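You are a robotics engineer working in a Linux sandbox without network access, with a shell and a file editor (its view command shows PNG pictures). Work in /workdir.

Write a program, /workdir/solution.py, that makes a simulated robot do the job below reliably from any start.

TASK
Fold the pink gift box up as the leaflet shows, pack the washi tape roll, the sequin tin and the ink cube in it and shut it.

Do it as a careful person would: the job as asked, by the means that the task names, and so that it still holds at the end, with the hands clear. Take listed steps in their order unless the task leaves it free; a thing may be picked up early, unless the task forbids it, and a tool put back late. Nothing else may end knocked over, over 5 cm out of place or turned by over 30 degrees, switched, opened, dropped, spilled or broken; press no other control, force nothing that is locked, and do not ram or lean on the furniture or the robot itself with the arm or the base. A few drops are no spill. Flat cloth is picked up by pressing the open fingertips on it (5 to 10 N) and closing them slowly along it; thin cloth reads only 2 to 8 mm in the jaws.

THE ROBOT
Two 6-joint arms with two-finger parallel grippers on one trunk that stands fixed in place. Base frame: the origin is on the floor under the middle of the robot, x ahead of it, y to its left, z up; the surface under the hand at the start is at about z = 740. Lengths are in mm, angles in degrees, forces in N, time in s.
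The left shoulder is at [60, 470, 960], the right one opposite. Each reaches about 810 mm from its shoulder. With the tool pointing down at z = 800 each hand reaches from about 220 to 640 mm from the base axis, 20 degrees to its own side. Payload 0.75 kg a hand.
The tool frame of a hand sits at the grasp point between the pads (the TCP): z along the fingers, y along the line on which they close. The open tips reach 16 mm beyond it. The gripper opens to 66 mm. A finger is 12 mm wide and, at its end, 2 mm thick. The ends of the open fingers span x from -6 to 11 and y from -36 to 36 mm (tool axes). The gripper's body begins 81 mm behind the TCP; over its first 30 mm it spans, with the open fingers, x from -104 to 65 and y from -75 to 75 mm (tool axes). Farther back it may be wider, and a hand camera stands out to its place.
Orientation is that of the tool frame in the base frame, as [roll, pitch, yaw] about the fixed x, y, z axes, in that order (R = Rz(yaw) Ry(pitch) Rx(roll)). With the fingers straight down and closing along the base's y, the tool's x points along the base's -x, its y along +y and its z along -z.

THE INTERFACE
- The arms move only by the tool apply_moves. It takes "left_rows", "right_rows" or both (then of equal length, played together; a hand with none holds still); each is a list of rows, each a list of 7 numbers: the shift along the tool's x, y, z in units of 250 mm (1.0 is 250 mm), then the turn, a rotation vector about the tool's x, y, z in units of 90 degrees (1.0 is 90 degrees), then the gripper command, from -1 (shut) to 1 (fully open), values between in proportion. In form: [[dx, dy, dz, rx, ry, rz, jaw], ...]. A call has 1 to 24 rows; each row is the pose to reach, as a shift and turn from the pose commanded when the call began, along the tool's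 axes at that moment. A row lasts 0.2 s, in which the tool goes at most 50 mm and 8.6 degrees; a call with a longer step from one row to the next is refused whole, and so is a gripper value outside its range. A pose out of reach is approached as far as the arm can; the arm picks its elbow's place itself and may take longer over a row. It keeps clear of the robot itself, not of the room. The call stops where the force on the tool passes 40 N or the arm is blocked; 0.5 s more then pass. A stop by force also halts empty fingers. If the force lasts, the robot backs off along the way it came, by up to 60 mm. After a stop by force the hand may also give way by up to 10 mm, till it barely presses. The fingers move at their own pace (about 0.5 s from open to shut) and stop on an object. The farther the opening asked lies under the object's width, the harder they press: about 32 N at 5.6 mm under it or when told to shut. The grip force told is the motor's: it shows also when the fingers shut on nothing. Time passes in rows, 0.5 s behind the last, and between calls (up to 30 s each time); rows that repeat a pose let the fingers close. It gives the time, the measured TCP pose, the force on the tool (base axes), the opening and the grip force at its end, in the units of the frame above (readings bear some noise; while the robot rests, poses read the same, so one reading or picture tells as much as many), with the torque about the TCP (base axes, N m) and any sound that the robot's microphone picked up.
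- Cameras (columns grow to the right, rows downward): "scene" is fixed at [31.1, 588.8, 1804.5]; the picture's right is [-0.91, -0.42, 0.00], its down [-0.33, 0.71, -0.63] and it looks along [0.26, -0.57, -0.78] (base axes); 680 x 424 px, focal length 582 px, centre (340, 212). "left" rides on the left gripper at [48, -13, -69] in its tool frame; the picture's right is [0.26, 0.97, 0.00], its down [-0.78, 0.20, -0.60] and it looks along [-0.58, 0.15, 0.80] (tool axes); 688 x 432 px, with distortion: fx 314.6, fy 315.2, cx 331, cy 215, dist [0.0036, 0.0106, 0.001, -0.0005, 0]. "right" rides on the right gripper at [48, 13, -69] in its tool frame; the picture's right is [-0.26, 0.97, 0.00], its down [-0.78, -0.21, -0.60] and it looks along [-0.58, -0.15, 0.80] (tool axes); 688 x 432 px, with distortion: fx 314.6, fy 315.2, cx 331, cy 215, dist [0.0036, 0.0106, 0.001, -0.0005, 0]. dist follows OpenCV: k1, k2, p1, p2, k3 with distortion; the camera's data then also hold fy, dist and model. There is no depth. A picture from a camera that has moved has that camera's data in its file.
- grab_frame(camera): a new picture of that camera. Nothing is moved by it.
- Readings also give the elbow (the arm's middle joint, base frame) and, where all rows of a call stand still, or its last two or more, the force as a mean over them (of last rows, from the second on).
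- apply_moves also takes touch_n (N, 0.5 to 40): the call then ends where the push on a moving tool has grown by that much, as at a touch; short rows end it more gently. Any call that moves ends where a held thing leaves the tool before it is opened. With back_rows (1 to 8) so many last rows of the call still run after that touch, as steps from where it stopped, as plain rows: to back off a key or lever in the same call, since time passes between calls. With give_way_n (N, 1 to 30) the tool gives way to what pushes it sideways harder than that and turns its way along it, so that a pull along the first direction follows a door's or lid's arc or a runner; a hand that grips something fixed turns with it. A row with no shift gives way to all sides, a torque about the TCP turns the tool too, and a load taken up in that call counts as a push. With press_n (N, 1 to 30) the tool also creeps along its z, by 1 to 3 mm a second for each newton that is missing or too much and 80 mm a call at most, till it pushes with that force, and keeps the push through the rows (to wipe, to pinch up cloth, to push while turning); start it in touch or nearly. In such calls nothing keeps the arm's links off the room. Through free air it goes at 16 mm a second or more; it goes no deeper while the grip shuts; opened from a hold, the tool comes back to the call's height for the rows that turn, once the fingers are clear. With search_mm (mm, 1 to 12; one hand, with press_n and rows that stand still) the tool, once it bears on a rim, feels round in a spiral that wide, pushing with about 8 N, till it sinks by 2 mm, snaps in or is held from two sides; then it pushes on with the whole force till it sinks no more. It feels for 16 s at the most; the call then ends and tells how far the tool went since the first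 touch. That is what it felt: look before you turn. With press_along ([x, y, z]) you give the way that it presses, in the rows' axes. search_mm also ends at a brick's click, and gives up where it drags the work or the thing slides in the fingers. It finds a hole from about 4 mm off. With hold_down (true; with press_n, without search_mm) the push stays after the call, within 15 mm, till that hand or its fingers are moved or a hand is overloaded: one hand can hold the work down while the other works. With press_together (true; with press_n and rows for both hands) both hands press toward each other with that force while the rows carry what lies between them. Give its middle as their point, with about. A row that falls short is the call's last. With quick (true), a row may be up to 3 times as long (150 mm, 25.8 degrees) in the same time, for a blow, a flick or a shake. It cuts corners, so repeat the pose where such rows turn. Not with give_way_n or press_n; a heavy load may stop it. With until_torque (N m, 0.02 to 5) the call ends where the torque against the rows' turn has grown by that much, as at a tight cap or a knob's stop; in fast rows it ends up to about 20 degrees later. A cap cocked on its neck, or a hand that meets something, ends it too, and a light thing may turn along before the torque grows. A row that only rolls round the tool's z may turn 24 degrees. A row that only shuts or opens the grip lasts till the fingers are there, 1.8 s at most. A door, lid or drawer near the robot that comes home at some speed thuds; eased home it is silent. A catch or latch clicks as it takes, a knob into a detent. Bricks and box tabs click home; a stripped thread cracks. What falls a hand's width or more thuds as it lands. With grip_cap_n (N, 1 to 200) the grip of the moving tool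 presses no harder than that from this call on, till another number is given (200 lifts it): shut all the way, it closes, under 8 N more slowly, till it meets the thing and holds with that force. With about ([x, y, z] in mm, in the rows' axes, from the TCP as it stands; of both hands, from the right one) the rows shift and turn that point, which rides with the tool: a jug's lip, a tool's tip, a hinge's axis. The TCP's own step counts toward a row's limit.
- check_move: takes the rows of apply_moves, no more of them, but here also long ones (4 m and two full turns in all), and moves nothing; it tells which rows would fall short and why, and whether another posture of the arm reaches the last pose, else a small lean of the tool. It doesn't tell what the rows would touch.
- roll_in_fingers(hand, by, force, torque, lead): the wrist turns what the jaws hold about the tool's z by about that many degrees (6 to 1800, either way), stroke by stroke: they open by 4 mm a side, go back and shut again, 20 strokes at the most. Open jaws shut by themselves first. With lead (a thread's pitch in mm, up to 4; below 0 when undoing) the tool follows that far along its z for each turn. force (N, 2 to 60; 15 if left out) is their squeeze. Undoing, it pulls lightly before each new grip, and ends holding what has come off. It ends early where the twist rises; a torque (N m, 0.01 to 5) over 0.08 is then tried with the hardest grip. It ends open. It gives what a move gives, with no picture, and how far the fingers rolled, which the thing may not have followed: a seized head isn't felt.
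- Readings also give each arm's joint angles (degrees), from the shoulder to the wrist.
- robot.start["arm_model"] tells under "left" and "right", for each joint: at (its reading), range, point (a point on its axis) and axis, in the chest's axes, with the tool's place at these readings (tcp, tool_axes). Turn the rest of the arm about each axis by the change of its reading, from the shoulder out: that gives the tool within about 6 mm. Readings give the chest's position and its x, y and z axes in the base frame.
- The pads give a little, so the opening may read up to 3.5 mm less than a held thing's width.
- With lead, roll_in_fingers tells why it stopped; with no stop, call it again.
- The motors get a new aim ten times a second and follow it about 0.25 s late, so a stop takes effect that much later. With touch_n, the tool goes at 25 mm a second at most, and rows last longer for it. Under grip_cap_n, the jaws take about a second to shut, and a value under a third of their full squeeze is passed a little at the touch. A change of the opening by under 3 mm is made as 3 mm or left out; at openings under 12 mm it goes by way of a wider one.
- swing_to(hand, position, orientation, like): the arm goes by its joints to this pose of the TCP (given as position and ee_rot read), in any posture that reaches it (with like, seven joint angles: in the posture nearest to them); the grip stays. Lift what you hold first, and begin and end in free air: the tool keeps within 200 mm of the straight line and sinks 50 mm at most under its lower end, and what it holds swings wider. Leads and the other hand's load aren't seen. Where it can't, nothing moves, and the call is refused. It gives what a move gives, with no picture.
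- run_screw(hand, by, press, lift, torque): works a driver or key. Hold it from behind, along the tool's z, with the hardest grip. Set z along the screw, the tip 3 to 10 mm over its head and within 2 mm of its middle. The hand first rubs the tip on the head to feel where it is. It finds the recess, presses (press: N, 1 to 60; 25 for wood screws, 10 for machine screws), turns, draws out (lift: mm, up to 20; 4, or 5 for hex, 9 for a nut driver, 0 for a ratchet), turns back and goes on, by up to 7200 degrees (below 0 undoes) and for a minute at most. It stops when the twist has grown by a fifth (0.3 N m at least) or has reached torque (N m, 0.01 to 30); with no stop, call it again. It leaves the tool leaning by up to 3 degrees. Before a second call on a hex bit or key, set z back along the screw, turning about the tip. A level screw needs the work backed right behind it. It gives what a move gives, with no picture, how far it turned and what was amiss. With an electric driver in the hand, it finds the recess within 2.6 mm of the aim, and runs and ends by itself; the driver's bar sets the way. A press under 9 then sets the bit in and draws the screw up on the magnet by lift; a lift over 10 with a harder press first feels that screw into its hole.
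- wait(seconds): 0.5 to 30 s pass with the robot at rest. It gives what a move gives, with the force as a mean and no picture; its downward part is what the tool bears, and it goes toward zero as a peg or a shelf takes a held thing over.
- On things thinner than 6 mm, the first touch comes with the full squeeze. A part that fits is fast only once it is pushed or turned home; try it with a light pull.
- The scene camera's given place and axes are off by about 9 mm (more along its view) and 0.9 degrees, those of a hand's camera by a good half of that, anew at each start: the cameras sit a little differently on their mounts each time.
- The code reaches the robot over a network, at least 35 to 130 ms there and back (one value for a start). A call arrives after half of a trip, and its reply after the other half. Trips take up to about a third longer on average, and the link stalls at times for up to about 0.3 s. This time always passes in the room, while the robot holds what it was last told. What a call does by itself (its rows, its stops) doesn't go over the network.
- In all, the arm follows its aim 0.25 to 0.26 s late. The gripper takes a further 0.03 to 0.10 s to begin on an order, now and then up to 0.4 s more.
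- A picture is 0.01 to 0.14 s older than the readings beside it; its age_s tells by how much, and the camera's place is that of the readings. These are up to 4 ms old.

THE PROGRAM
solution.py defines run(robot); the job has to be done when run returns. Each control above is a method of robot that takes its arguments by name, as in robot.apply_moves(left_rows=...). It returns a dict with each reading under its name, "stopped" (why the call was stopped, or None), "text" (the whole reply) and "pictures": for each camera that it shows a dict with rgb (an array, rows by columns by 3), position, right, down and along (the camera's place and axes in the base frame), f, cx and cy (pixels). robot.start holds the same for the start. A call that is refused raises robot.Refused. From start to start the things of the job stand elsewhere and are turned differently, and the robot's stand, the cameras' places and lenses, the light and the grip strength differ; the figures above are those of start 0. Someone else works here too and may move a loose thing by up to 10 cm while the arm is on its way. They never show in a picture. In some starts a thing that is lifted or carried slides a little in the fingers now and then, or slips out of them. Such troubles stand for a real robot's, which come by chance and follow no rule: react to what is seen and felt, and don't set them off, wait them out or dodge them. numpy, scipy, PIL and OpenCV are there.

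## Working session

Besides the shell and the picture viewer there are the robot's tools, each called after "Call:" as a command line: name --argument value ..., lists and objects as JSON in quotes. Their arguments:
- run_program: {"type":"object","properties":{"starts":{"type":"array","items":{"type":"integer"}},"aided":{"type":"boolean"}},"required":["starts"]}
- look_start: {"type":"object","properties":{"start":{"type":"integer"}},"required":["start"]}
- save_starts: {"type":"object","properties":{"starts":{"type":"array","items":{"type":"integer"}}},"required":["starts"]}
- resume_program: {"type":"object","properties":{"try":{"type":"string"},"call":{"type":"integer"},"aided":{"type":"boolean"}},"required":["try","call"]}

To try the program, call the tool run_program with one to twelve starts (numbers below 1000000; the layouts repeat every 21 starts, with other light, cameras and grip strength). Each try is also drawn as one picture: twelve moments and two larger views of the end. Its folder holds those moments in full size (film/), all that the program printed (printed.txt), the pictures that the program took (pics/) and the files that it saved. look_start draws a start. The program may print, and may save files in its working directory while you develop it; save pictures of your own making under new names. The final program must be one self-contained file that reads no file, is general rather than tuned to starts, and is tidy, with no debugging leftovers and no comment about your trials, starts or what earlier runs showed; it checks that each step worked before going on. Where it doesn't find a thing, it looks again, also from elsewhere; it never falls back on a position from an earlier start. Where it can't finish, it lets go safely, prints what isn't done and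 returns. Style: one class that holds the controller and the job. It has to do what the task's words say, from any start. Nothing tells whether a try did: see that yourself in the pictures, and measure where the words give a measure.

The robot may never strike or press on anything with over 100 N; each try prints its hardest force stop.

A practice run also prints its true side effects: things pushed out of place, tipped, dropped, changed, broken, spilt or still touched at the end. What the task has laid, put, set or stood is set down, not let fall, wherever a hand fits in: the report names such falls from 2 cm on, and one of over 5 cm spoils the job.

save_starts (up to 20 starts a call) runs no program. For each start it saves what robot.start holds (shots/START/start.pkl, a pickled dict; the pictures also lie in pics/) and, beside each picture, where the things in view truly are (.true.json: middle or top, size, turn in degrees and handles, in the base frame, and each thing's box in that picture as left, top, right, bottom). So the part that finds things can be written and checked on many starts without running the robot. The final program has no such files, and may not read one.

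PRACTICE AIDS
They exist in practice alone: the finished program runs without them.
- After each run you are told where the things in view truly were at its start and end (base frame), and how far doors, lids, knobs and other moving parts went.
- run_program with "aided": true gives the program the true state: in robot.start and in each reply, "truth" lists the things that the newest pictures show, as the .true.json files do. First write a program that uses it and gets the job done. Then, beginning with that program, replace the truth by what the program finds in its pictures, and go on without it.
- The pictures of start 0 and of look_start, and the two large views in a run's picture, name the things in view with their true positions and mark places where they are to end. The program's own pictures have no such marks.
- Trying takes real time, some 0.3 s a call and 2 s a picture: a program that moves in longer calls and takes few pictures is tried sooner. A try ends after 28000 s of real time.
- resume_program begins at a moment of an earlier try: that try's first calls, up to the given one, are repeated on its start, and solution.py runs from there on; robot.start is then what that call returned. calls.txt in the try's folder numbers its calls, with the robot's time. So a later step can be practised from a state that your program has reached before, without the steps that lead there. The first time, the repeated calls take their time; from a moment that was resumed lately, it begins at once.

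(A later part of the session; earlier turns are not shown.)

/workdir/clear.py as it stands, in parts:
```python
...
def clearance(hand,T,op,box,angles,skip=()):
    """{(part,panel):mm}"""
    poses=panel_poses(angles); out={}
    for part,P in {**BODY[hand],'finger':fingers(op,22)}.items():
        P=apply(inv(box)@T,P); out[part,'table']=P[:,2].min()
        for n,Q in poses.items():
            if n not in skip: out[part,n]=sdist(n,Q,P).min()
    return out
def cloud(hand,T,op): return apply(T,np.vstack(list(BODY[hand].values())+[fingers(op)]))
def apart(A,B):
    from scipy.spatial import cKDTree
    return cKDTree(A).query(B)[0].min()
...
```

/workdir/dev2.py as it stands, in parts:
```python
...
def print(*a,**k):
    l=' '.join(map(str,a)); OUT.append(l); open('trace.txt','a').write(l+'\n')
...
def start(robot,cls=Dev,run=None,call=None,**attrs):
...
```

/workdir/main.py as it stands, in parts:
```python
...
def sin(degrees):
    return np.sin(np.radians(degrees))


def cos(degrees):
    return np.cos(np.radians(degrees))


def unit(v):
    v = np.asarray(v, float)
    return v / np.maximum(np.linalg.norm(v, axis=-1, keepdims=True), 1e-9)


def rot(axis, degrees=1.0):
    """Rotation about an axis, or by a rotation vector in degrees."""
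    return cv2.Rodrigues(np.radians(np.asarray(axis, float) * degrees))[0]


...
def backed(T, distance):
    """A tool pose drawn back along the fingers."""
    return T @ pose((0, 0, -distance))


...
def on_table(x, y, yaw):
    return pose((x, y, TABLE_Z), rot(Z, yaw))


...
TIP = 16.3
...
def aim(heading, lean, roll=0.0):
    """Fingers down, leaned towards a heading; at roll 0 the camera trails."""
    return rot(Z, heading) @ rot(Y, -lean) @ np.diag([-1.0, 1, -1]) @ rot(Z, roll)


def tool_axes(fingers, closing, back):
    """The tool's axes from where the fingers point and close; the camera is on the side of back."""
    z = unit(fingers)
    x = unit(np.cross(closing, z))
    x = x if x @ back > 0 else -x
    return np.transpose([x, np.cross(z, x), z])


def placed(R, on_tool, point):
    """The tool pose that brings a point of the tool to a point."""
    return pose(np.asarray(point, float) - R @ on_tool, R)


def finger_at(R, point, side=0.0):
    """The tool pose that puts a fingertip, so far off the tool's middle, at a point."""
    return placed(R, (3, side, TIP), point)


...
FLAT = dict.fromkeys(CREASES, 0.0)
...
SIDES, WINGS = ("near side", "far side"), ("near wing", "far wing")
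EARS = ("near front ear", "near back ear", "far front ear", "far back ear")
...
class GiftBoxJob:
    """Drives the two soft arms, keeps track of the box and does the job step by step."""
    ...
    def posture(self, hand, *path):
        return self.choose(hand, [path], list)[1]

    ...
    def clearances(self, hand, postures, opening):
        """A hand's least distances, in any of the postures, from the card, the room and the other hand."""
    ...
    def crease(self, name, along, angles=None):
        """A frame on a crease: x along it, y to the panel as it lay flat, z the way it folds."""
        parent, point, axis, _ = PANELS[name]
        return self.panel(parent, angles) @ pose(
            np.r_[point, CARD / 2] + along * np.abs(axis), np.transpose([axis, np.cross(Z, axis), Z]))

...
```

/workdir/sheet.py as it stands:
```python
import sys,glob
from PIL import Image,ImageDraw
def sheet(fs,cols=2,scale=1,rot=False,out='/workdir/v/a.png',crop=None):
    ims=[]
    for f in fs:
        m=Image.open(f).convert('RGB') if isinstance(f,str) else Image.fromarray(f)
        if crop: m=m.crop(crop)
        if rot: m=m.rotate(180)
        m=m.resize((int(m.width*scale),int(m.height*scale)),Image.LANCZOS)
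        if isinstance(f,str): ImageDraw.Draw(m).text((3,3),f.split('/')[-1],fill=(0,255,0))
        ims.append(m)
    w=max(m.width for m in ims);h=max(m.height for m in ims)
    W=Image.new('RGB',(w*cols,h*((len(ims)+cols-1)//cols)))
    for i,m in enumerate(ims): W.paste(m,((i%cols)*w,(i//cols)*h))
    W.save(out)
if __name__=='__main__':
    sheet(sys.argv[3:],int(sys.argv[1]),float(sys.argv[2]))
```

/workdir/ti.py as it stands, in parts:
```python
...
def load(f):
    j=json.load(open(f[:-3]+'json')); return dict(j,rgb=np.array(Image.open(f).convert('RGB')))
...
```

View /workdir/v/a.png

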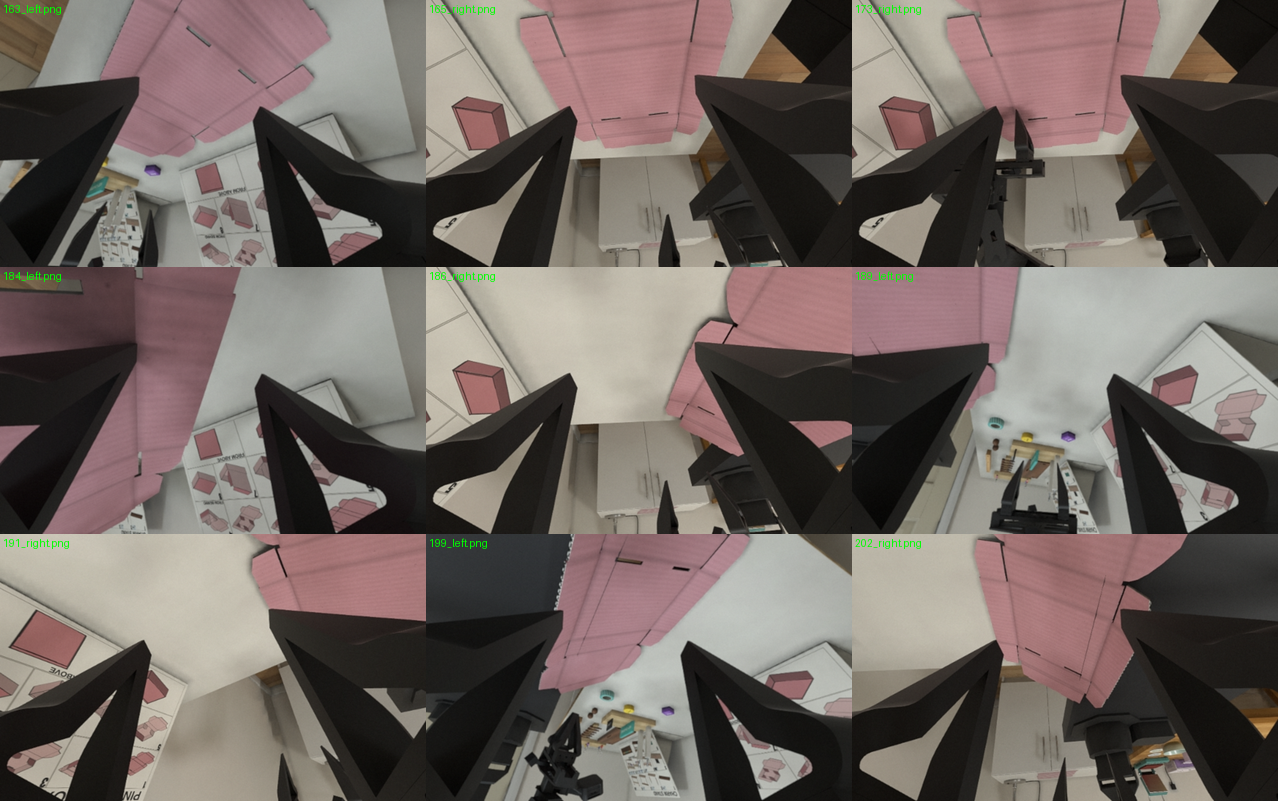

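```bash
cd /workdir && cat > probe.py <<'EOF'
import numpy as np
def run(robot):
    s=robot.start
    print(s.get('text','')[:200])
    for k in ('left_position','left_ee_rot','left_opening','left_contact_force','left_grip_force','right_position','right_opening'):
        print(k,s.get(k))
    for c in ('scene','right','left'):
        r=robot.grab_frame(camera=c)
        for t in r.get('truth',[]) or []:
            if isinstance(t,dict) and t.get('name') in ('pink gift box','pink gift box left side','pink gift box right side'):
                print(c,{k:v for k,v in t.items() if k in ('name','middle','turn','turned','turned_to')})
EOF
cp probe.py solution.py; cat dev2.py | head -120
```

```text
"""dev wrapper: logs estimates against the truth, saves states for resuming"""
import pickle,time,glob,sys,traceback
import main
from main import *
np.set_printoptions(precision=1,suppress=True,linewidth=200)
import builtins; OUT=[]
def print(*a,**k):
    l=' '.join(map(str,a)); OUT.append(l); open('trace.txt','a').write(l+'\n')
main.print=print
TN={n:'pink gift box '+{'front':'front wall','rim':'wall top','inner':'inner wall','back':'back wall','flap':'lid flap'}.get(n,n).replace(' wing',' lid wing').replace('near','right').replace('far','left') for n in CREASES}
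def sh(n): return {'front':'FW','rim':'RIM','inner':'IN','back':'BW','lid':'LID','flap':'FLAP'}.get(n) or n[0]+''.join(w[0].upper() for w in n.split()[1:])
class Wrap:
    def __init__(s,r,n=0): s.r=r; s.start=r.start; s.Refused=r.Refused; s.n=n; s.truth={}; s.got(r.start)
    def got(s,o):
        T=o.get('truth')
        if T is not None:
            for t in (T if isinstance(T,list) else T['things']): s.truth[t['name']]=dict(t,n=s.n)
    def __getattr__(s,k):
        f=getattr(s.r,k)
        def g(**a):
            t=time.time(); s.n+=1; o=f(**a); s.got(o); CALLS.append((s.n,k,time.time()-t,o.get('clock'),{x:y for x,y in o.items() if x not in('pictures','truth')},{x:y for x,y in a.items() if not x.endswith('rows')},[(f.name,f.lineno) for f in traceback.extract_stack() if f.filename.endswith('main.py')][2:])); return o
        return g
STATES={}; LOG=[]; CALLS=[]
class Dev(GiftBoxJob):
    last={}; watch=()
    def true_angles(s,since=0): return {n:s.robot.truth[TN[n]]['now'] for n in CREASES if TN[n] in s.robot.truth and s.robot.truth[TN[n]]['n']>=since}
    def true_place(s):
        t=s.robot.truth.get('pink gift box')
        return None if t is None else np.r_[t['centre'][:2],t['yaw']%360-180]
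    def note(s): STATES[s.robot.n]=pickle.dumps({k:v for k,v in s.__dict__.items() if k not in('robot','reply','q')})
    def dump(s): pickle.dump(LOG,open('log.pkl','wb')); pickle.dump(STATES,open('states.pkl','wb')); pickle.dump(CALLS,open('calls.pkl','wb'))
    def look(s,h):
        v=GiftBoxJob.look(s,h); v['n']=s.robot.n
        LOG.append(dict(n=s.robot.n,view={k:x for k,x in v.items() if k not in('light','shown','votes','hue','saturation','layers','coarse')},cam=s.camera(v),box=s.box,angles=dict(s.angles),truth=dict(s.robot.truth),tools={k:s.tool(k) for k in HANDS}))
        return v
    def fit(s,views,creases=(),lost=False):
        LOG[-1]['fit']=([v['n'] for v in views],tuple(creases))
        ok=GiftBoxJob.fit(s,views,creases,lost)
        if not ok: print(f'  #{s.robot.n} FIT FAILED',s.true_place(),place_of(s.box))
        return ok
    def calibrate(s,views):
        t=time.time(); ok=GiftBoxJob.calibrate(s,views); tp=s.true_place()
        s.gauge=np.zeros(3) if tp is None else place_of(s.box)-tp
        print(f'#{s.robot.n} cal',ok,place_of(s.box),'gauge',s.gauge,'offs',*s.offset.values(),f'{time.time()-t:.0f}s'); return ok
    def report(s,tag,creases=(),since=0):
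        T=s.true_angles(since); tp=s.true_place(); out=[]
        for n in CREASES:
            t=T.get(n)
            if n in creases or (t is not None and (abs(t-s.angles[n])>4 or abs(t-s.last.get(n,0))>3)):
                out.append(f"{sh(n)}{s.angles[n]:.0f}"+(f"({t:.0f})" if t is not None else ''))
        s.last={**s.last,**T}
        d='' if tp is None else place_of(s.box)-tp-s.gauge
        d='' if tp is None or np.abs(d).max()<2.5 else f'ERR{d}'
        print(f"#{s.robot.n} t{s.reply['clock']:.0f} {tag}:",place_of(s.box).round().astype(int),d,*out)
    most=4
    def take(s,title,creases,action):
        if s.tries[title]>=s.most or s.reply['clock']>s.limit: raise SystemExit
        s.note(); n0=s.robot.n; s.title=title
        try: GiftBoxJob.take(s,title,creases,action)
        finally: s.report(f'{title} (from {n0})',creases,s.robot.n-6)
        if title.startswith('pack'): print('   packed',{k[:4]:v for k,v in s.packed.items()},'true',{n[:4]:apply(inv(s.box),np.array(s.robot.truth[n]['centre'])+np.r_[s.gauge[:2],0]) for n in THINGS if n in s.robot.truth})
        s.note()
        if title in s.until: raise SystemExit
    until=(); limit=1e9
    def back_off(s):
        print(f'  at #{s.robot.n}',[f'{f.name}:{f.lineno}' for f in traceback.extract_tb(sys.exc_info()[2])[1:4]])
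        GiftBoxJob.back_off(s)
    def tell(s,tag,h,cam=None):
        n=s.robot.n; r=s.reply; b=s.box[:3,:3].T
        if cam=='scene': s.robot.grab_frame(camera=cam)
        elif cam: s.look(cam)
        T=s.true_angles(n+1); out=[f'{sh(k)}{t:.0f}' for k,t in T.items() if abs(t-s.last.get(k,0))>1.2]; s.last={**s.last,**{k:t for k,t in T.items() if abs(t-s.last.get(k,0))>1.2}}
        print(f'  #{n}',tag,h[0],apply(inv(s.box)@s.tool(h),(3,0,TIP)).round().astype(int).tolist(),'F',(b@r[h+'_contact_force']).round().astype(int).tolist(),'op',r[h+'_opening'],round(r[h+'_grip_force']),*out,*([s.true_place(),s.robot.truth['pink gift box']['tilt']] if cam else []),*[l for l in r['text'].split('\n') if 'heard' in l])
    def move(s,*a,**k):
        try: GiftBoxJob.move(s,*a,**k)
        finally:
            f=sys._getframe(1)
            if f.f_code.co_name in s.watch:
                for h in HANDS:
                    if h in k: s.tell(f'{f.f_code.co_name}:{f.f_lineno}',h,(h if s.watch[f.f_code.co_name]=='own' else s.watch[f.f_code.co_name]) if h==[x for x in HANDS if x in k][-1] else None)
def start(robot,cls=Dev,run=None,call=None,**attrs):
    if run is None: j=cls(Wrap(robot))
    else:
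        j=cls.__new__(cls); j.robot=Wrap(robot,call); j.q={}
        j.__dict__.update(pickle.loads(pickle.load(open(glob.glob(f'/workdir/runs/{run}*/states.pkl')[0],'rb'))[call]))
        c=j.clicks; j.read(robot.start); j.clicks=c; j.until=(); j.watch=()
    j.__dict__.update(attrs); t=time.time()
    try: j.work()
    except SystemExit: pass
    finally: j.dump(); builtins.print(f'real {time.time()-t:.0f}s cpu {time.process_time():.0f}s',[l[:110] for l in OUT if l[0]!=' '][-2:])
```

Call:
resume_program --try "087_start167" --call 148 --aided true

```text
start 167: the program ran to its end; ended at 289 s after 3 calls; force stops 0; side effects: gift box is still touched; picture: runs/088_start167/film.png
truly, at the start (base frame, mm): pink gift box middle [379.0, 4.0, 741.0], turned -159.0 degrees; washi tape roll middle [325.0, -297.0, 750.0], turned -96.0 degrees; pink gift box inside top [380.0, 3.0, 743.0], turned -159.0 degrees; sequin tin middle [434.0, -357.0, 750.0], turned -90.0 degrees; ink cube middle [563.0, -288.0, 750.0], turned -114.0 degrees; stand post middle [574.0, -452.0, 835.0], turned -90.0 degrees; header sign middle [489.0, -487.0, 779.0], turned -90.0 degrees; price board middle [409.0, -487.0, 777.0], turned -90.0 degrees; stand post middle [574.0, -522.0, 835.0], turned -90.0 degrees; parts holder middle [492.0, -487.0, 752.0], turned -90.0 degrees; pink gift box right front ear middle [247.0, 58.0, 741.0], turned to -0.0 degrees (shut 90.0, open 0.0); pink gift box right side middle [282.0, -33.0, 741.0], turned to 0.0 degrees (shut 90.0, open 0.0); ball nut middle [329.0, -455.0, 752.0], turned -90.0 degrees; pink gift box front wall middle [346.0, 92.0, 741.0], turned to -0.0 degrees (shut 90.0, open 0.0); pink gift box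 lid flap middle [474.0, -246.0, 741.0], turned to 0.0 degrees (shut 90.0, open 0.0); pink gift box wall top middle [336.0, 117.0, 741.0], turned to -0.0 degrees (shut 90.0, open 0.0)
truly, at the end (base frame, mm): pink gift box middle [428.0, 47.0, 742.0], turned -170.0 degrees; washi tape roll middle [325.0, -297.0, 750.0], turned -96.0 degrees; pink gift box inside top [428.0, 45.0, 743.0], turned -170.0 degrees; sequin tin middle [434.0, -357.0, 750.0], turned -90.0 degrees; ink cube middle [563.0, -288.0, 750.0], turned -114.0 degrees; pink gift box left side middle [529.0, 65.0, 748.0], turned to 16.6 degrees (shut 90.0, open 0.0); pink gift box left front ear middle [512.0, 160.0, 748.0], turned to 0.0 degrees (shut 90.0, open 0.0); pink gift box front wall middle [411.0, 140.0, 742.0], turned to 0.0 degrees (shut 90.0, open 0.0); pink gift box wall top middle [406.0, 165.0, 742.0], turned to -0.0 degrees (shut 90.0, open 0.0); pink gift box inner wall middle [402.0, 190.0, 742.0], turned to -0.0 degrees (shut 90.0, open 0.0); pink gift box left back ear middle [546.0, -27.0, 748.0], turned to 0.2 degrees (shut 90.0, open 0.0); pink gift box back wall middle [444.0, -46.0, 742.0], turned to -0.0 degrees (shut 90.0, open 0.0); pink gift box right side middle [327.0, 29.0, 751.0], turned to 25.8 degrees (shut 90.0, open 0.0); pink gift box right front ear middle [310.0, 124.0, 751.0], turned to 0.0 degrees (shut 90.0, open 0.0); pink gift box lid middle [460.0, -134.0, 742.0], turned to 0.0 degrees (shut 90.0, open 0.0); pink gift box right back ear middle [344.0, -63.0, 752.0], turned to 0.7 degrees (shut 90.0, open 0.0)
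truly, parts that move: pink gift box right front ear turns from 90 (shut) to 0 (open) degrees: -0 at the start, -0 to -0 on the way, 0 at the end; pink gift box right side turns from 90 (shut) to 0 (open) degrees: 0 at the start, 0 to 49.8 on the way, 25.8 at the end; pink gift box front wall turns from 90 (shut) to 0 (open) degrees: -0 at the start, -0 to 0.2 on the way, 0 at the end; pink gift box lid flap turns from 90 (shut) to 0 (open) degrees: 0 at the start, 0 to 0.3 on the way, 0.2 at the end; pink gift box wall top turns from 90 (shut) to 0 (open) degrees: -0 at the start, -0 to -0 on the way, -0 at the end; pink gift box right lid wing turns from 90 (shut) to 0 (open) degrees: 0 at the start, 0 to 0.3 on the way, 0.3 at the end; pink gift box lid turns from 90 (shut) to 0 (open) degrees: 0 at the start, -0.1 to 0 on the way, 0 at the end; pink gift box right back ear turns from 90 (shut) to 0 (open) degrees: 0 at the start, 0 to 0.8 on the way, 0.7 at the end
clock: 288.2
left_position: [490.5, 100.8, 752.6]
left_ee_rot: [138.7, 6.3, 97.0]
left_contact_force: [0.8, -1.9, 3.6]
left_wrist_torque: [0.08, -0.01, 0.12]
left_opening: 0.0
left_grip_force: 4.1
lef
left_position [490.5, 100.8, 752.6]
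left_ee_rot [138.7, 6.3, 97.0]
left_opening 0.0
left_contact_force [0.8, -1.9, 3.6]
left_grip_force 4.1
right_position [442.9, -95.9, 924.6]
right_opening 66.0
scene {'name': 'pink gift box'}
scene {'name': 'pink gift box left side'}
scene {'name': 'pink gift box right side'}
right {'name': 'pink gift box'}
right {'name': 'pink gift box left side'}
right {'name': 'pink gift box right side'}
left {'name': 'pink gift box'}
left {'name': 'pink gift box left side'}
left {'name': 'pink gift box right side'}
```

```bash
cd /workdir && ls runs/088_start167/pics/ | tail; python sheet.py 2 0.93 $(ls runs/088_start167/pics/*.png | tail -3)
```

```text
182_scene.json
182_scene.png
183_right.json
183_right.png
184_left.json
184_left.png
```

View /workdir/v/a.png

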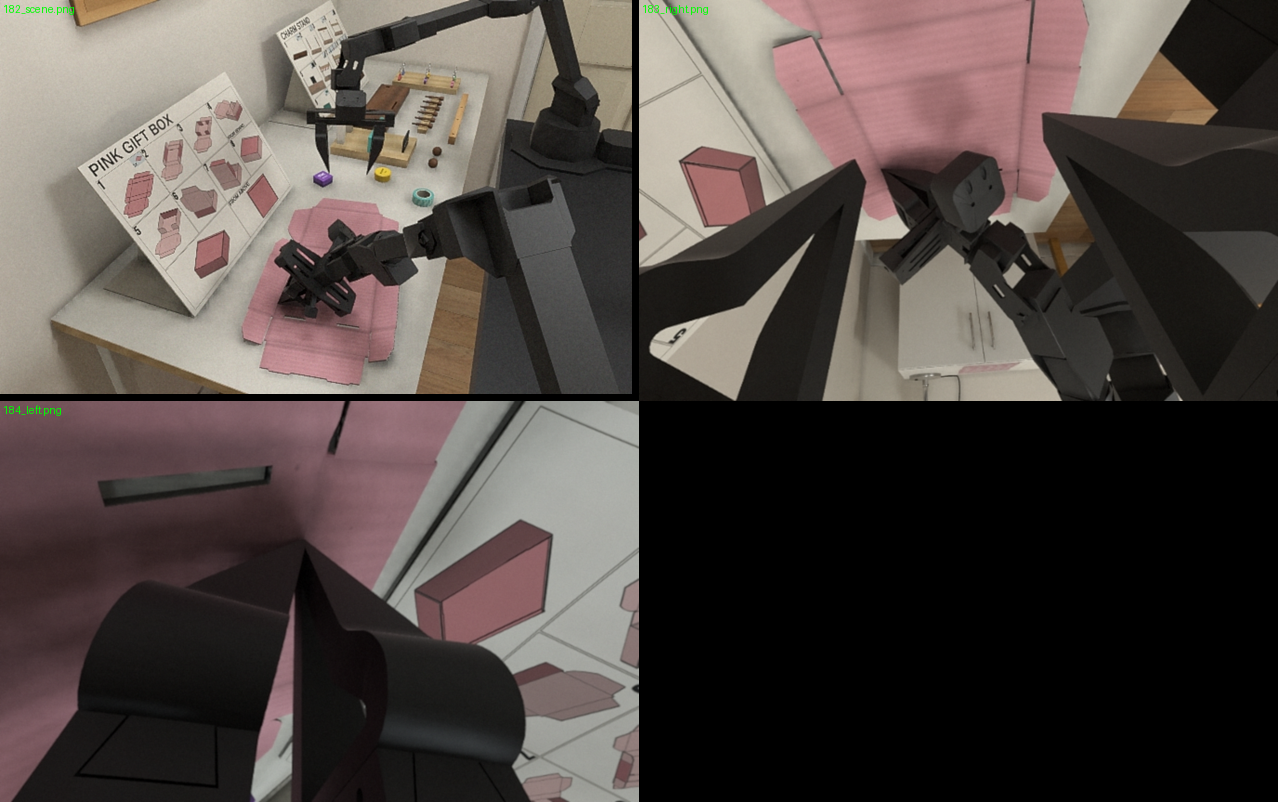

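```bash
cd /workdir && cat > probe.py <<'EOF'
def run(robot):
    s=robot.start
    for k in ('clock','left_position','left_ee_rot','left_opening','left_contact_force','left_joint angles','right_position','right_opening'):
        print(k,s.get(k),end='; ')
    for c in ('scene','right','left'):
        robot.grab_frame(camera=c)
EOF
cp probe.py solution.py
```

```text
(no output)
```

Call:
resume_program --try "087_start167" --call 149

```text
start 167: the program ran to its end; ended at 291 s after 3 calls; force stops 0; side effects: gift box is still touched; picture: runs/089_start167/film.png
truly, at the start (base frame, mm): pink gift box middle [379.0, 4.0, 741.0], turned -159.0 degrees; washi tape roll middle [325.0, -297.0, 750.0], turned -96.0 degrees; pink gift box inside top [380.0, 3.0, 743.0], turned -159.0 degrees; sequin tin middle [434.0, -357.0, 750.0], turned -90.0 degrees; ink cube middle [563.0, -288.0, 750.0], turned -114.0 degrees; stand post middle [574.0, -452.0, 835.0], turned -90.0 degrees; header sign middle [489.0, -487.0, 779.0], turned -90.0 degrees; price board middle [409.0, -487.0, 777.0], turned -90.0 degrees; stand post middle [574.0, -522.0, 835.0], turned -90.0 degrees; parts holder middle [492.0, -487.0, 752.0], turned -90.0 degrees; pink gift box right front ear middle [247.0, 58.0, 741.0], turned to -0.0 degrees (shut 90.0, open 0.0); pink gift box right side middle [282.0, -33.0, 741.0], turned to 0.0 degrees (shut 90.0, open 0.0); ball nut middle [329.0, -455.0, 752.0], turned -90.0 degrees; pink gift box front wall middle [346.0, 92.0, 741.0], turned to -0.0 degrees (shut 90.0, open 0.0); pink gift box lid flap middle [474.0, -246.0, 741.0], turned to 0.0 degrees (shut 90.0, open 0.0); pink gift box wall top middle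 [336.0, 117.0, 741.0], turned to -0.0 degrees (shut 90.0, open 0.0)
truly, at the end (base frame, mm): pink gift box middle [428.0, 47.0, 742.0], turned -170.0 degrees; washi tape roll middle [325.0, -297.0, 750.0], turned -96.0 degrees; pink gift box inside top [428.0, 45.0, 743.0], turned -170.0 degrees; sequin tin middle [434.0, -357.0, 750.0], turned -90.0 degrees; ink cube middle [563.0, -288.0, 750.0], turned -114.0 degrees; pink gift box left side middle [529.0, 65.0, 748.0], turned to 16.6 degrees (shut 90.0, open 0.0); pink gift box left front ear middle [512.0, 160.0, 748.0], turned to 0.0 degrees (shut 90.0, open 0.0); pink gift box front wall middle [411.0, 140.0, 742.0], turned to 0.0 degrees (shut 90.0, open 0.0); pink gift box wall top middle [406.0, 165.0, 742.0], turned to -0.0 degrees (shut 90.0, open 0.0); pink gift box inner wall middle [402.0, 190.0, 742.0], turned to -0.0 degrees (shut 90.0, open 0.0); pink gift box left back ear middle [546.0, -27.0, 748.0], turned to 0.2 degrees (shut 90.0, open 0.0); pink gift box back wall middle [444.0, -46.0, 742.0], turned to -0.0 degrees (shut 90.0, open 0.0); pink gift box right side middle [327.0, 29.0, 751.0], turned to 25.8 degrees (shut 90.0, open 0.0); pink gift box right front ear middle [310.0, 124.0, 751.0], turned to 0.0 degrees (shut 90.0, open 0.0); pink gift box right back ear middle [344.0, -63.0, 752.0], turned to 0.7 degrees (shut 90.0, open 0.0); pink gift box left lid wing middle [553.0, -120.0, 742.0], turned to 0.3 degrees (shut 90.0, open 0.0)
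truly, parts that move: pink gift box right front ear turns from 90 (shut) to 0 (open) degrees: -0 at the start, -0 to -0 on the way, 0 at the end; pink gift box right side turns from 90 (shut) to 0 (open) degrees: 0 at the start, 0 to 25.8 on the way, 25.8 at the end; pink gift box front wall turns from 90 (shut) to 0 (open) degrees: -0 at the start, -0 to -0 on the way, 0 at the end; pink gift box lid flap turns from 90 (shut) to 0 (open) degrees: 0 at the start, 0 to 0 on the way, 0 at the end; pink gift box wall top turns from 90 (shut) to 0 (open) degrees: -0 at the start, -0 to -0 on the way, -0 at the end; pink gift box left side turns from 90 (shut) to 0 (open) degrees: 16.6 at the start, 16.6 to 16.6 on the way, 16.6 at the end; pink gift box left front ear turns from 90 (shut) to 0 (open) degrees: 0 at the start, 0 to 0 on the way, 0 at the end; pink gift box inner wall turns from 90 (shut) to 0 (open) degrees: -0 at the start, -0 to -0 on the way, -0 at the end
clock 290.7; left_position [490.4, 100.8, 752.5]; left_ee_rot [138.5, 6.1, 96.7]; left_opening 0.0; left_contact_force [0.2, -1.0, 5.6]; left_joint angles [51.1, 48.3, 0.0, 87.3, -66.9, 34.4, 24.4]; right_position [448.7, -113.7, 1010.1]; right_opening 66.0;
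```

Call:
resume_program --try "087_start167" --call 150

```text
start 167: the program ran to its end; ended at 294 s after 3 calls; force stops 0; side effects: gift box is still touched; gift box left side is still touched; picture: runs/090_start167/film.png
truly, at the start (base frame, mm): pink gift box middle [379.0, 4.0, 741.0], turned -159.0 degrees; washi tape roll middle [325.0, -297.0, 750.0], turned -96.0 degrees; pink gift box inside top [380.0, 3.0, 743.0], turned -159.0 degrees; sequin tin middle [434.0, -357.0, 750.0], turned -90.0 degrees; ink cube middle [563.0, -288.0, 750.0], turned -114.0 degrees; stand post middle [574.0, -452.0, 835.0], turned -90.0 degrees; header sign middle [489.0, -487.0, 779.0], turned -90.0 degrees; price board middle [409.0, -487.0, 777.0], turned -90.0 degrees; stand post middle [574.0, -522.0, 835.0], turned -90.0 degrees; parts holder middle [492.0, -487.0, 752.0], turned -90.0 degrees; pink gift box right front ear middle [247.0, 58.0, 741.0], turned to -0.0 degrees (shut 90.0, open 0.0); pink gift box right side middle [282.0, -33.0, 741.0], turned to 0.0 degrees (shut 90.0, open 0.0); ball nut middle [329.0, -455.0, 752.0], turned -90.0 degrees; pink gift box front wall middle [346.0, 92.0, 741.0], turned to -0.0 degrees (shut 90.0, open 0.0); pink gift box lid flap middle [474.0, -246.0, 741.0], turned to 0.0 degrees (shut 90.0, open 0.0); pink gift box wall top middle [336.0, 117.0, 741.0], turned to -0.0 degrees (shut 90.0, open 0.0)
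truly, at the end (base frame, mm): pink gift box middle [384.0, 47.0, 804.0], turned -170.0 degrees; washi tape roll middle [325.0, -297.0, 750.0], turned -96.0 degrees; pink gift box inside top [384.0, 45.0, 806.0], turned -170.0 degrees; sequin tin middle [434.0, -357.0, 750.0], turned -90.0 degrees; ink cube middle [563.0, -288.0, 750.0], turned -114.0 degrees; pink gift box left side middle [484.0, 64.0, 827.0], turned to 16.6 degrees (shut 90.0, open 0.0); pink gift box left front ear middle [467.0, 159.0, 828.0], turned to 0.0 degrees (shut 90.0, open 0.0); pink gift box front wall middle [368.0, 139.0, 806.0], turned to 0.0 degrees (shut 90.0, open 0.0); pink gift box wall top middle [363.0, 165.0, 807.0], turned to -0.0 degrees (shut 90.0, open 0.0); pink gift box left back ear middle [500.0, -28.0, 825.0], turned to 0.2 degrees (shut 90.0, open 0.0); pink gift box inner wall middle [359.0, 190.0, 807.0], turned to -0.0 degrees (shut 90.0, open 0.0); pink gift box back wall middle [401.0, -46.0, 802.0], turned to -1.0 degrees (shut 90.0, open 0.0); pink gift box right side middle [283.0, 29.0, 798.0], turned to 25.8 degrees (shut 90.0, open 0.0); pink gift box right front ear middle [267.0, 124.0, 800.0], turned to 0.0 degrees (shut 90.0, open 0.0); pink gift box left lid wing middle [508.0, -121.0, 814.0], turned to 0.3 degrees (shut 90.0, open 0.0); pink gift box lid middle [416.0, -134.0, 799.0], turned to -0.2 degrees (shut 90.0, open 0.0)
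truly, parts that move: pink gift box right front ear turns from 90 (shut) to 0 (open) degrees: -0 at the start, -0 to -0 on the way, 0 at the end; pink gift box right side turns from 90 (shut) to 0 (open) degrees: 0 at the start, 0 to 25.8 on the way, 25.8 at the end; pink gift box front wall turns from 90 (shut) to 0 (open) degrees: -0 at the start, -0 to -0 on the way, 0 at the end; pink gift box lid flap turns from 90 (shut) to 0 (open) degrees: 0 at the start, 0 to 0 on the way, 0 at the end; pink gift box wall top turns from 90 (shut) to 0 (open) degrees: -0 at the start, -0 to -0 on the way, -0 at the end; pink gift box left side turns from 90 (shut) to 0 (open) degrees: 16.6 at the start, 16.6 to 16.6 on the way, 16.6 at the end; pink gift box left front ear turns from 90 (shut) to 0 (open) degrees: 0 at the start, 0 to 0 on the way, 0 at the end; pink gift box inner wall turns from 90 (shut) to 0 (open) degrees: -0 at the start, -0 to -0 on the way, -0 at the end
clock 294.0; left_position [450.8, 99.9, 833.3]; left_ee_rot [138.0, 6.2, 96.4]; left_opening 14.2; left_contact_force [0.6, -1.5, -4.0]; left_joint angles [55.2, 34.6, 0.0, 95.4, -60.0, 39.5, 18.7]; right_position [448.9, -113.7, 1011.3]; right_opening 66.0;
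```

```bash
cd /workdir && python sheet.py 2 0.93 $(ls runs/090_start167/pics/*.png | tail -3)
```

```text
(no output)
```

View /workdir/v/a.png

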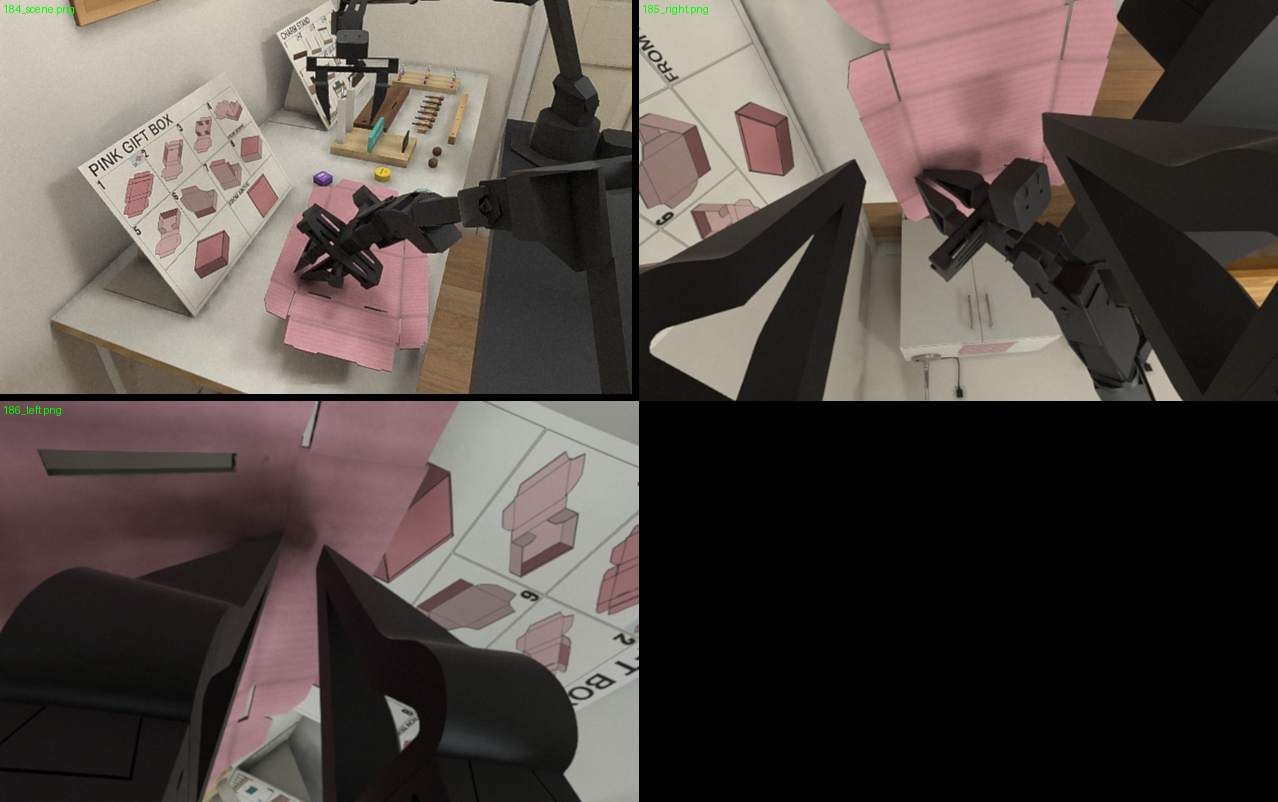

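```bash
cd /workdir && cp main.py solution.py
cat > an10.py <<'EOF'
import pickle,glob,sys,numpy as np
for d in sorted(glob.glob(f'runs/{sys.argv[1]}_*')):
    try: C=pickle.load(open(d+'/calls.pkl','rb'))
    except Exception as e: continue
    out=[];cur=None
    for n,k,t,clock,o,a,st in C:
        fn=[f for f,l in st]
        if 'pinch_up' in fn and k=='apply_moves' and fn[fn.index('pinch_up')+1]=='move':
            if a.get('grip_cap_n',200)<100: cur=[f"#{n} cap{a['grip_cap_n']}"]; out.append(cur)
            if cur is not None and len(cur)<6: cur.append(f"{o['left_opening']:.1f}/{o['left_grip_force']:.0f}")
        elif 'pinch_up' not in fn: cur=None
    print(d.split('_')[-1],' | '.join(' '.join(c) for c in out))
EOF
python an10.py 081; ls -d runs/07[5-9]* runs/08[0-6]* | sed 's/_start.*//' | uniq -c
```

```text
start22 #52 cap12 49.1/11 46.6/11 34.2/0 40.6/0 64.3/0 | #69 cap12 48.8/12 48.1/10 42.7/10 42.7/11 40.3/10 | #90 cap12 51.9/12 50.8/11 22.3/2 28.7/0 63.6/0 | #109 cap12 50.8/12 50.2/12 48.5/11 41.7/12 0.0/0 | #307 cap12 51.3/12 49.3/12 45.7/9 37.2/11 43.0/0 | #325 cap12 51.5/11 50.3/10 43.9/11 37.9/10 43.9/0
start23 #51 cap12 50.5/10 25.4/0 | #68 cap12 51.1/11 48.7/10 40.9/10 46.8/0 63.9/0 | #87 cap15 49.0/14 42.5/14 41.9/14 42.5/15 37.8/14 | #108 cap12 51.8/11 50.8/12 23.2/1 29.1/0 64.5/0 | #127 cap12 52.7/12 51.8/11 42.8/11 42.8/11 41.9/11 | #333 cap12 51.5/10 50.8/10 45.9/11 40.0/9 39.1/11 | #373 cap12 50.2/12 48.4/10 43.1/11 34.4/10 40.3/0
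start24 #49 cap12 51.6/9 50.4/11 39.0/6 45.0/0 64.0/0 | #68 cap12 50.4/12 49.2/11 47.2/11 44.8/11 39.2/11 | #89 cap12 51.6/11 50.8/11 22.4/3 28.0/0 64.4/0 | #108 cap12 50.4/11 49.6/12 47.8/10 41.8/11 35.4/9 | #309 cap12 52.2/12 51.6/12 49.6/10 30.0/0 36.0/0 | #325 cap12 52.4/12 51.0/10 42.8/12 35.4/10 41.4/0
start25 #52 cap12 48.8/10 47.9/9 39.8/8 45.7/0 63.7/0 | #68 cap12 49.5/10 47.0/10 45.2/10 41.9/10 41.9/10 | #85 cap12 51.7/10 50.8/9 30.4/2 36.4/0 64.4/0 | #104 cap12 52.6/10 51.7/10 46.6/7 41.9/10 4.9/0 | #308 cap12 52.9/10 52.0/10 48.8/8 41.4/6 47.3/0 | #324 cap12 52.0/10 49.9/9 45.0/10 39.2/10 45.2/0
start27 #51 cap12 49.3/9 47.4/9 40.3/8 46.1/0 64.3/0 | #70 cap12 51.8/6 48.6/9 47.4/10 45.1/10 40.3/10 | #102 cap12 54.4/10 53.4/10 32.3/2 38.1/0 64.0/0 | #121 cap12 52.8/10 51.8/10 49.9/10 42.6/10 41.6/10 | #306 cap12 53.4/10 52.5/10 50.9/10 33.6/0 39.7/0 | #341 cap12 51.5/10 49.9/10 43.8/10 39.4/10 45.4/0
start28 #70 cap12 49.9/11 43.7/11 35.6/10 41.2/0 63.9/0 | #98 cap12 50.8/12 43.2/10 43.0/12 42.8/11 38.4/9 | #119 cap12 52.0/12 50.8/12 16.6/2 22.5/0 64.4/0 | #146 cap12 52.2/11 51.1/11 43.0/13 42.8/13 41.9/9 | #327 cap12 51.8/12 50.8/10 46.7/11 40.2/12 46.2/0 | #344 cap12 50.6/10 46.0/10 44.4/10 35.2/10 41.4/0
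start29 #55 cap12 51.2/9 49.9/10 27.8/0 33.8/0 63.7/0 | #74 cap12 50.7/10 49.4/9 46.5/9 42.1/10 40.8/10 | #95 cap12 52.8/10 51.5/10 33.0/2 39.0/0 64.2/0 | #114 cap12 53.6/9 52.8/11 47.6/6 42.1/10 15.6/0 | #311 cap12 52.8/10 51.7/10 16.1/0 | #327 cap12 51.7/10 51.0/10 47.8/9 40.3/10 46.3/0 | #347 cap15 51.0/12 40.0/15 39.8/14 32.2/13 38.2/0
start30 #51 cap12 52.1/13 7.2/0 | #68 cap12 49.0/10 42.9/11 0.0/5 6.1/0 63.8/0 | #102 cap15 49.8/13 48.3/11 42.2/12 0.0/17 0.0/17 | #122 cap10 48.6/8 44.8/10 43.3/8 41.8/10 36.5/9 | #143 cap12 53.6/12 52.4/11 7.2/0 13.7/0 63.8/0 | #162 cap12 52.1/12 51.3/11 42.2/11 0.0/0 0.0/0 | #194 cap15 51.7/13 49.8/11 40.7/13 35.0/13 41.0/0 | #400 cap12 52.4/12 51.3/10 46.0/11 0.4/0 0.0/1 | #421 cap12 50.5/10 45.2/10 39.5/12 33.8/12 40.3/0
start31 #52 cap12 49.5/10 47.6/10 26.5/0 32.8/0 64.0/0 | #68 cap12 49.9/10 45.6/11 44.1/11 42.1/11 35.9/12 | #89 cap12 52.6/12 51.9/10 20.7/3 26.9/0 64.4/0 | #107 cap12 53.4/12 52.3/12 50.3/10 45.6/0 | #138 cap15 49.1/15 41.7/14 40.6/14 35.5/15 41.3/1 | #347 cap12 49.9/10 49.1/11 46.4/12 20.7/0 26.9/0 | #367 cap12 52.3/9 49.1/10 43.3/12 38.6/10 44.5/0
start32 #50 cap12 50.7/12 49.1/10 20.3/2 26.1/0 64.0/0 | #69 cap12 50.3/13 48.8/10 46.4/10 42.5/9 39.8/10 | #90 cap12 51.5/12 50.7/12 20.7/2 26.5/0 63.6/0 | #109 cap12 52.6/11 51.9/11 49.9/12 9.8/0 | #128 cap15 51.9/14 49.9/14 40.6/15 32.4/15 38.2/0 | #317 cap12 51.5/12 50.7/10 48.0/10 26.5/0 32.4/0 | #333 cap12 50.7/11 49.5/10 39.8/9 35.9/10 41.7/0
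start33 #49 cap12 50.9/9 49.6/9 43.2/8 49.0/0 64.0/0 | #64 cap12 49.9/10 49.0/10 47.4/10 45.1/10 41.3/10 | #85 cap12 52.5/10 51.5/9 25.6/2 31.4/0 64.3/0 | #104 cap12 53.1/10 52.2/10 50.2/10 42.6/10 42.2/10 | #305 cap12 53.1/10 52.2/10 50.2/9 40.3/8 46.1/0 | #325 cap12 53.4/10 51.8/10 45.8/8 37.8/9 43.8/0
start35 #71 cap12 51.1/10 50.0/10 40.7/8 46.6/0 63.6/0 | #103 cap12 51.1/10 50.0/10 47.7/10 44.4/10 38.9/10 | #123 cap12 50.7/10 50.0/10 31.1/3 37.0/0 63.6/0 | #141 cap12 51.1/10 50.0/10 47.7/10 41.8/10 38.5/9 | #353 cap12 54.0/10 53.3/10 51.4/10 46.2/10 52.2/0 | #369 cap12 50.3/10 48.8/10 41.4/10 38.5/10 44.4/0
      1 runs/075
      1 runs/076
      4 runs/077
      8 runs/078
     12 runs/079
     12 runs/080
     12 runs/081
     12 runs/082
     12 runs/086
```

```bash
cd /workdir && cat dry2.py | head -70
```

```text
"""kinematic dry run of main.py: python dry2.py start [seed] [first title]"""
import sys,pickle,json,glob,inspect as I
sys.path.insert(0,'/workdir')
import main,clear; from main import *
np.set_printoptions(precision=1,suppress=True,linewidth=200)
S=int(sys.argv[1]); seed=int(sys.argv[2]) if len(sys.argv)>2 else 0; rng=np.random.default_rng(seed)
st=pickle.load(open(f'/workdir/shots/{S}/start.pkl','rb'))
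TR={t['name']:t for f in glob.glob(f'/workdir/shots/{S}/pics/*.true.json') for t in (lambda T:T if isinstance(T,list) else T['things'])(json.load(open(f)))}
def where(): return '<'.join([f'{f.function}:{f.lineno}' for f in I.stack()[2:] if f.filename.endswith('main.py') and f.function not in('move','<lambda>','take','work','<dictcomp>','plan')][:2])
class Fake:
    Refused=RuntimeError
    def __init__(s): s.start=st; s.t=0; s.n=0
    def apply_moves(s,**k):
        s.n+=1
        for h in HANDS:
            if h+'_rows' in k:
                R=np.vstack([np.zeros(7),k[h+'_rows']])
                for a,b in zip(R,R[1:]):
                    d=np.linalg.norm(a[:3]-b[:3])*250; an=np.linalg.norm(rotvec(rot(a[3:6]*90).T@rot(b[3:6]*90)))
                    if d>50 or an>8.6: print('ROW TOO LONG',h,d,an,where())
                n=len(R)-1
        s.t+=.2*n+.5; return dict(stopped=None,text='')
    def wait(s,seconds): s.t+=seconds; return dict(stopped=None,text='')
SEEN=set()
class Dry(GiftBoxJob):
    title=''; creases=()
    def read(s,r):
        if 'pictures' in r: return GiftBoxJob.read(s,r)
        s.reply=r; s.q={h:s.aimed[h].copy() for h in HANDS}
    def opening(s,h):
        if s.jaw[h]>=6: return s.jaw[h]
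        fs=[f.function for f in I.stack()[1:6]]
        if h=='left' and (s.handle is not None or 'take_front' in fs or 'seat_tabs' in fs): return 8.7
        if 'pinch_up' in fs: return 45
        if 'overbend_wing' in fs: return 35
        if h=='right' and s.title.startswith('pack') : return THINGS[s.title[9:]].width-2
        return 0
    def look(s,h): return dict(hand=h,q=s.q[h],opening=66)
    def fit(s,views,creases=(),lost=False): return True
    def calibrate(s,v): return True
    def crowding(s,*a): return 0
    def spot_thing(s,v,name):
        if name not in TR: return np.array([340,-320,0.]),False
        return np.r_[TR[name]['centre'][:2],TR[name]['yaw']],False
    def take_stock(s):
        GiftBoxJob.take_stock(s); s.packed[s.title[9:]]=np.array(THINGS[s.title[9:]].spot)
    def take(s,title,creases,action):
        s.title,s.creases=title,creases; print('--',title,place_of(s.box).round()) if '-v' in sys.argv else 0
        GiftBoxJob.take(s,title,creases,action)
        if 'roll' in title: s.clicks=2
        if 'push the' in title: s.angles[creases[0]]=92
        if seed and ('slide' in title or s.clicks<2):
            s.box=on_table(*(place_of(s.box)+rng.uniform(-1,1,3)*((9,9,3) if s.clicks<2 else (4,4,2))))
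            if s.handle is not None: s.handle=inv(s.box)@s.tool('left')
    def route(s,h,goal,op):
        way=GiftBoxJob.route(s,h,goal,op); return way
    def plan(s,h,path,speed):
        steps=GiftBoxJob.plan(s,h,path,speed); o=OTHER[h]; W={}; other=clear.cloud(o,s.tool(o,s.aimed[o]),s.jaw[o])
        w=where(); free=w.startswith('swing')
        for q,_,_,jaw in steps[::2]+steps[-1:]:
            T=s.tool(h,q); P=clear.cloud(h,T,jaw)
            if T[2,3]<950 and not ('slide_to' in w or 'bring' in w or (h=='left' and s.handle is not None) or 'raise_back' in w and not free):
                for k,v in clear.clearance(h,T,jaw,s.box,s.angles,() if free else s.creases).items():
                    if v<((1.5 if free else -1) if k[0]=='finger' else 5): W[k]=min(v,W.get(k,99))
            Q=P[P[:,1]<-245]
            if len(Q) and Q[:,2].min()<772 and not s.title.startswith('pack'): W['items','']=min(Q[:,2].min()-760,W.get(('items',''),99))
            for k,d,lim in ((('body',''),clear.platform(h,T,jaw),10),(('hand','hand'),clear.apart(other,P),20),(('leaflet',''),(0.87*(590+0.57*(P[:,2]-740)-P[:,0])).min(),5)):
                if d<lim: W[k]=min(d,W.get(k,99))
        Q=np.array([x[0] for x in steps])
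        if Q[:,2].min()<30: W['elbow','']=Q[:,2].min()
```

```bash
cd /workdir && cat > cl1.py <<'EOF'
import pickle,numpy as np,clear
from main import *
np.set_printoptions(precision=0,suppress=True,linewidth=200)
class R: start=pickle.load(open('shots/0/start.pkl','rb'))
j=GiftBoxJob(R); j.box=on_table(414,48,5)
def left_at(name,angle):
    along,width,behind,lean,back=(0,49.5,5,0,X) if name=='rim' else (35,45,7,20,Y)
    C=j.crease(name,along); back=C[:3,:3].T@j.box[:3,:3]@back; heel=np.array([0,-behind,1.5])
    span=rot(X,angle)@(0,width,-1.5)-heel
    slant=np.interp(angle,(30,56),(lean,min(lean,6)))
    Rr=tool_axes(np.cross(unit(span),X)*cos(slant)-np.sign(back[0])*X*sin(slant),span,back)
    finger=(8 if lean else 3,-np.sign(Rr[:,1]@span)*np.linalg.norm(span)/2,TIP)
    return C@placed(Rr,finger,heel)
for name,angs in (('near side',(18,36,54)),('far side',(18,36,54)),('rim',(18,36,44))):
    j.angles=dict(FLAT); j.angles.update({'near side':25,'far side':20})
    if name=='rim': j.angles.update(dict.fromkeys(SIDES+EARS,90.))
    for y,lean,roll in product((-45,-55,-62),(30,42,52),(90,0)):
        out=[]
        for a in angs:
            L=left_at(name,a); j.aimed['left']=j.posture('left',L); j.jaw['left']=14
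            T=j.box@finger_at(aim(82,lean,roll),(0,y,3.5))
            try: q=j.posture('right',T)
            except Failed: out.append('unreach'); continue
            c=j.clearances('right',[q],0)
            P=clear.cloud('right',T,0)
            out.append(f"{c[2]:.0f}/{min(clear.apart(clear.cloud('left',backed(L,d),14),P) for d in (0,20,40)):.0f}")
        cc=min([v for k,v in clear.clearance('right',T,0,j.box,j.angles,('floor',)).items()]+[99])
        print(name,y,lean,roll,*out,f'card {cc:.0f}')
EOF
python cl1.py
```

```text
near side -45 30 90 39/22 10/3 -18/2 card 15
near side -45 30 0 15/21 -21/1 -26/0 card 16
near side -45 42 90 58/37 34/23 5/5 card 10
near side -45 42 0 30/25 0/2 -14/3 card 11
near side -45 52 90 76/54 54/43 25/21 card 5
near side -45 52 0 47/32 22/16 3/2 card 2
near side -55 30 90 46/28 19/11 -8/1 card 14
near side -55 30 0 20/23 -14/2 -24/1 card 15
near side -55 42 90 66/45 43/33 15/12 card 9
near side -55 42 0 37/28 10/2 -7/2 card 10
near side -55 52 90 84/63 63/52 35/29 card 5
near side -55 52 0 55/39 32/25 12/8 card 2
near side -62 30 90 52/33 25/17 -2/2 card 14
near side -62 30 0 24/26 -9/1 -21/1 card 15
near side -62 42 90 72/51 50/40 22/19 card 9
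near side -62 42 0 42/30 16/9 -1/1 card 10
near side -62 52 90 91/69 70/59 41/35 card 5
near side -62 52 0 61/45 39/32 18/14 card 2
far side -45 30 90 47/31 15/6 -19/1 card 15
far side -45 30 0 13/16 -23/1 -26/0 card 16
far side -45 42 90 69/49 39/29 5/7 card 10
far side -45 42 0 34/23 3/3 -14/1 card 11
far side -45 52 90 88/67 60/48 24/21 card 5
far side -45 52 0 55/39 27/22 2/2 card 2
far side -55 30 90 54/37 23/15 -9/1 card 14
far side -55 30 0 18/17 -16/1 -24/1 card 15
far side -55 42 90 76/57 48/38 15/16 card 9
far side -55 42 0 41/26 12/8 -7/1 card 10
far side -55 52 90 96/75 69/57 34/29 card 5
far side -55 52 0 63/46 36/32 11/7 card 2
far side -62 30 90 59/42 30/22 -2/1 card 14
far side -62 30 0 22/18 -10/2 -21/0 card 15
far side -62 42 90 82/63 55/45 22/23 card 9
far side -62 42 0 46/31 18/14 -1/1 card 10
far side -62 52 90 101/81 75/64 41/35 card 5
far side -62 52 0 68/51 42/38 18/13 card 2
rim -45 30 90 95/98 60/51 32/27 card 12
rim -45 30 0 59/49 12/4 -16/2 card 6
rim -45 42 90 119/121 84/72 57/49 card 10
rim -45 42 0 89/76 38/25 9/18 card 6
rim -45 52 90 129/134 94/91 78/68 card 5
rim -45 52 0 112/100 63/50 34/37 card 2
rim -55 30 90 105/107 68/59 40/36 card 13
rim -55 30 0 69/58 20/9 -9/2 card 9
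rim -55 42 90 129/130 93/81 65/58 card 9
rim -55 42 0 98/85 47/35 18/24 card 10
rim -55 52 90 137/143 102/100 86/78 card 5
rim -55 52 0 122/110 72/60 43/46 card 2
rim -62 30 90 112/114 74/65 46/42 card 14
rim -62 30 0 76/65 25/15 -3/6 card 11
rim -62 42 90 135/137 99/87 71/65 card 9
rim -62 42 0 105/92 53/42 24/30 card 10
rim -62 52 90 144/150 108/107 93/84 card 5
rim -62 52 0 129/116 78/67 50/52 card 2
```

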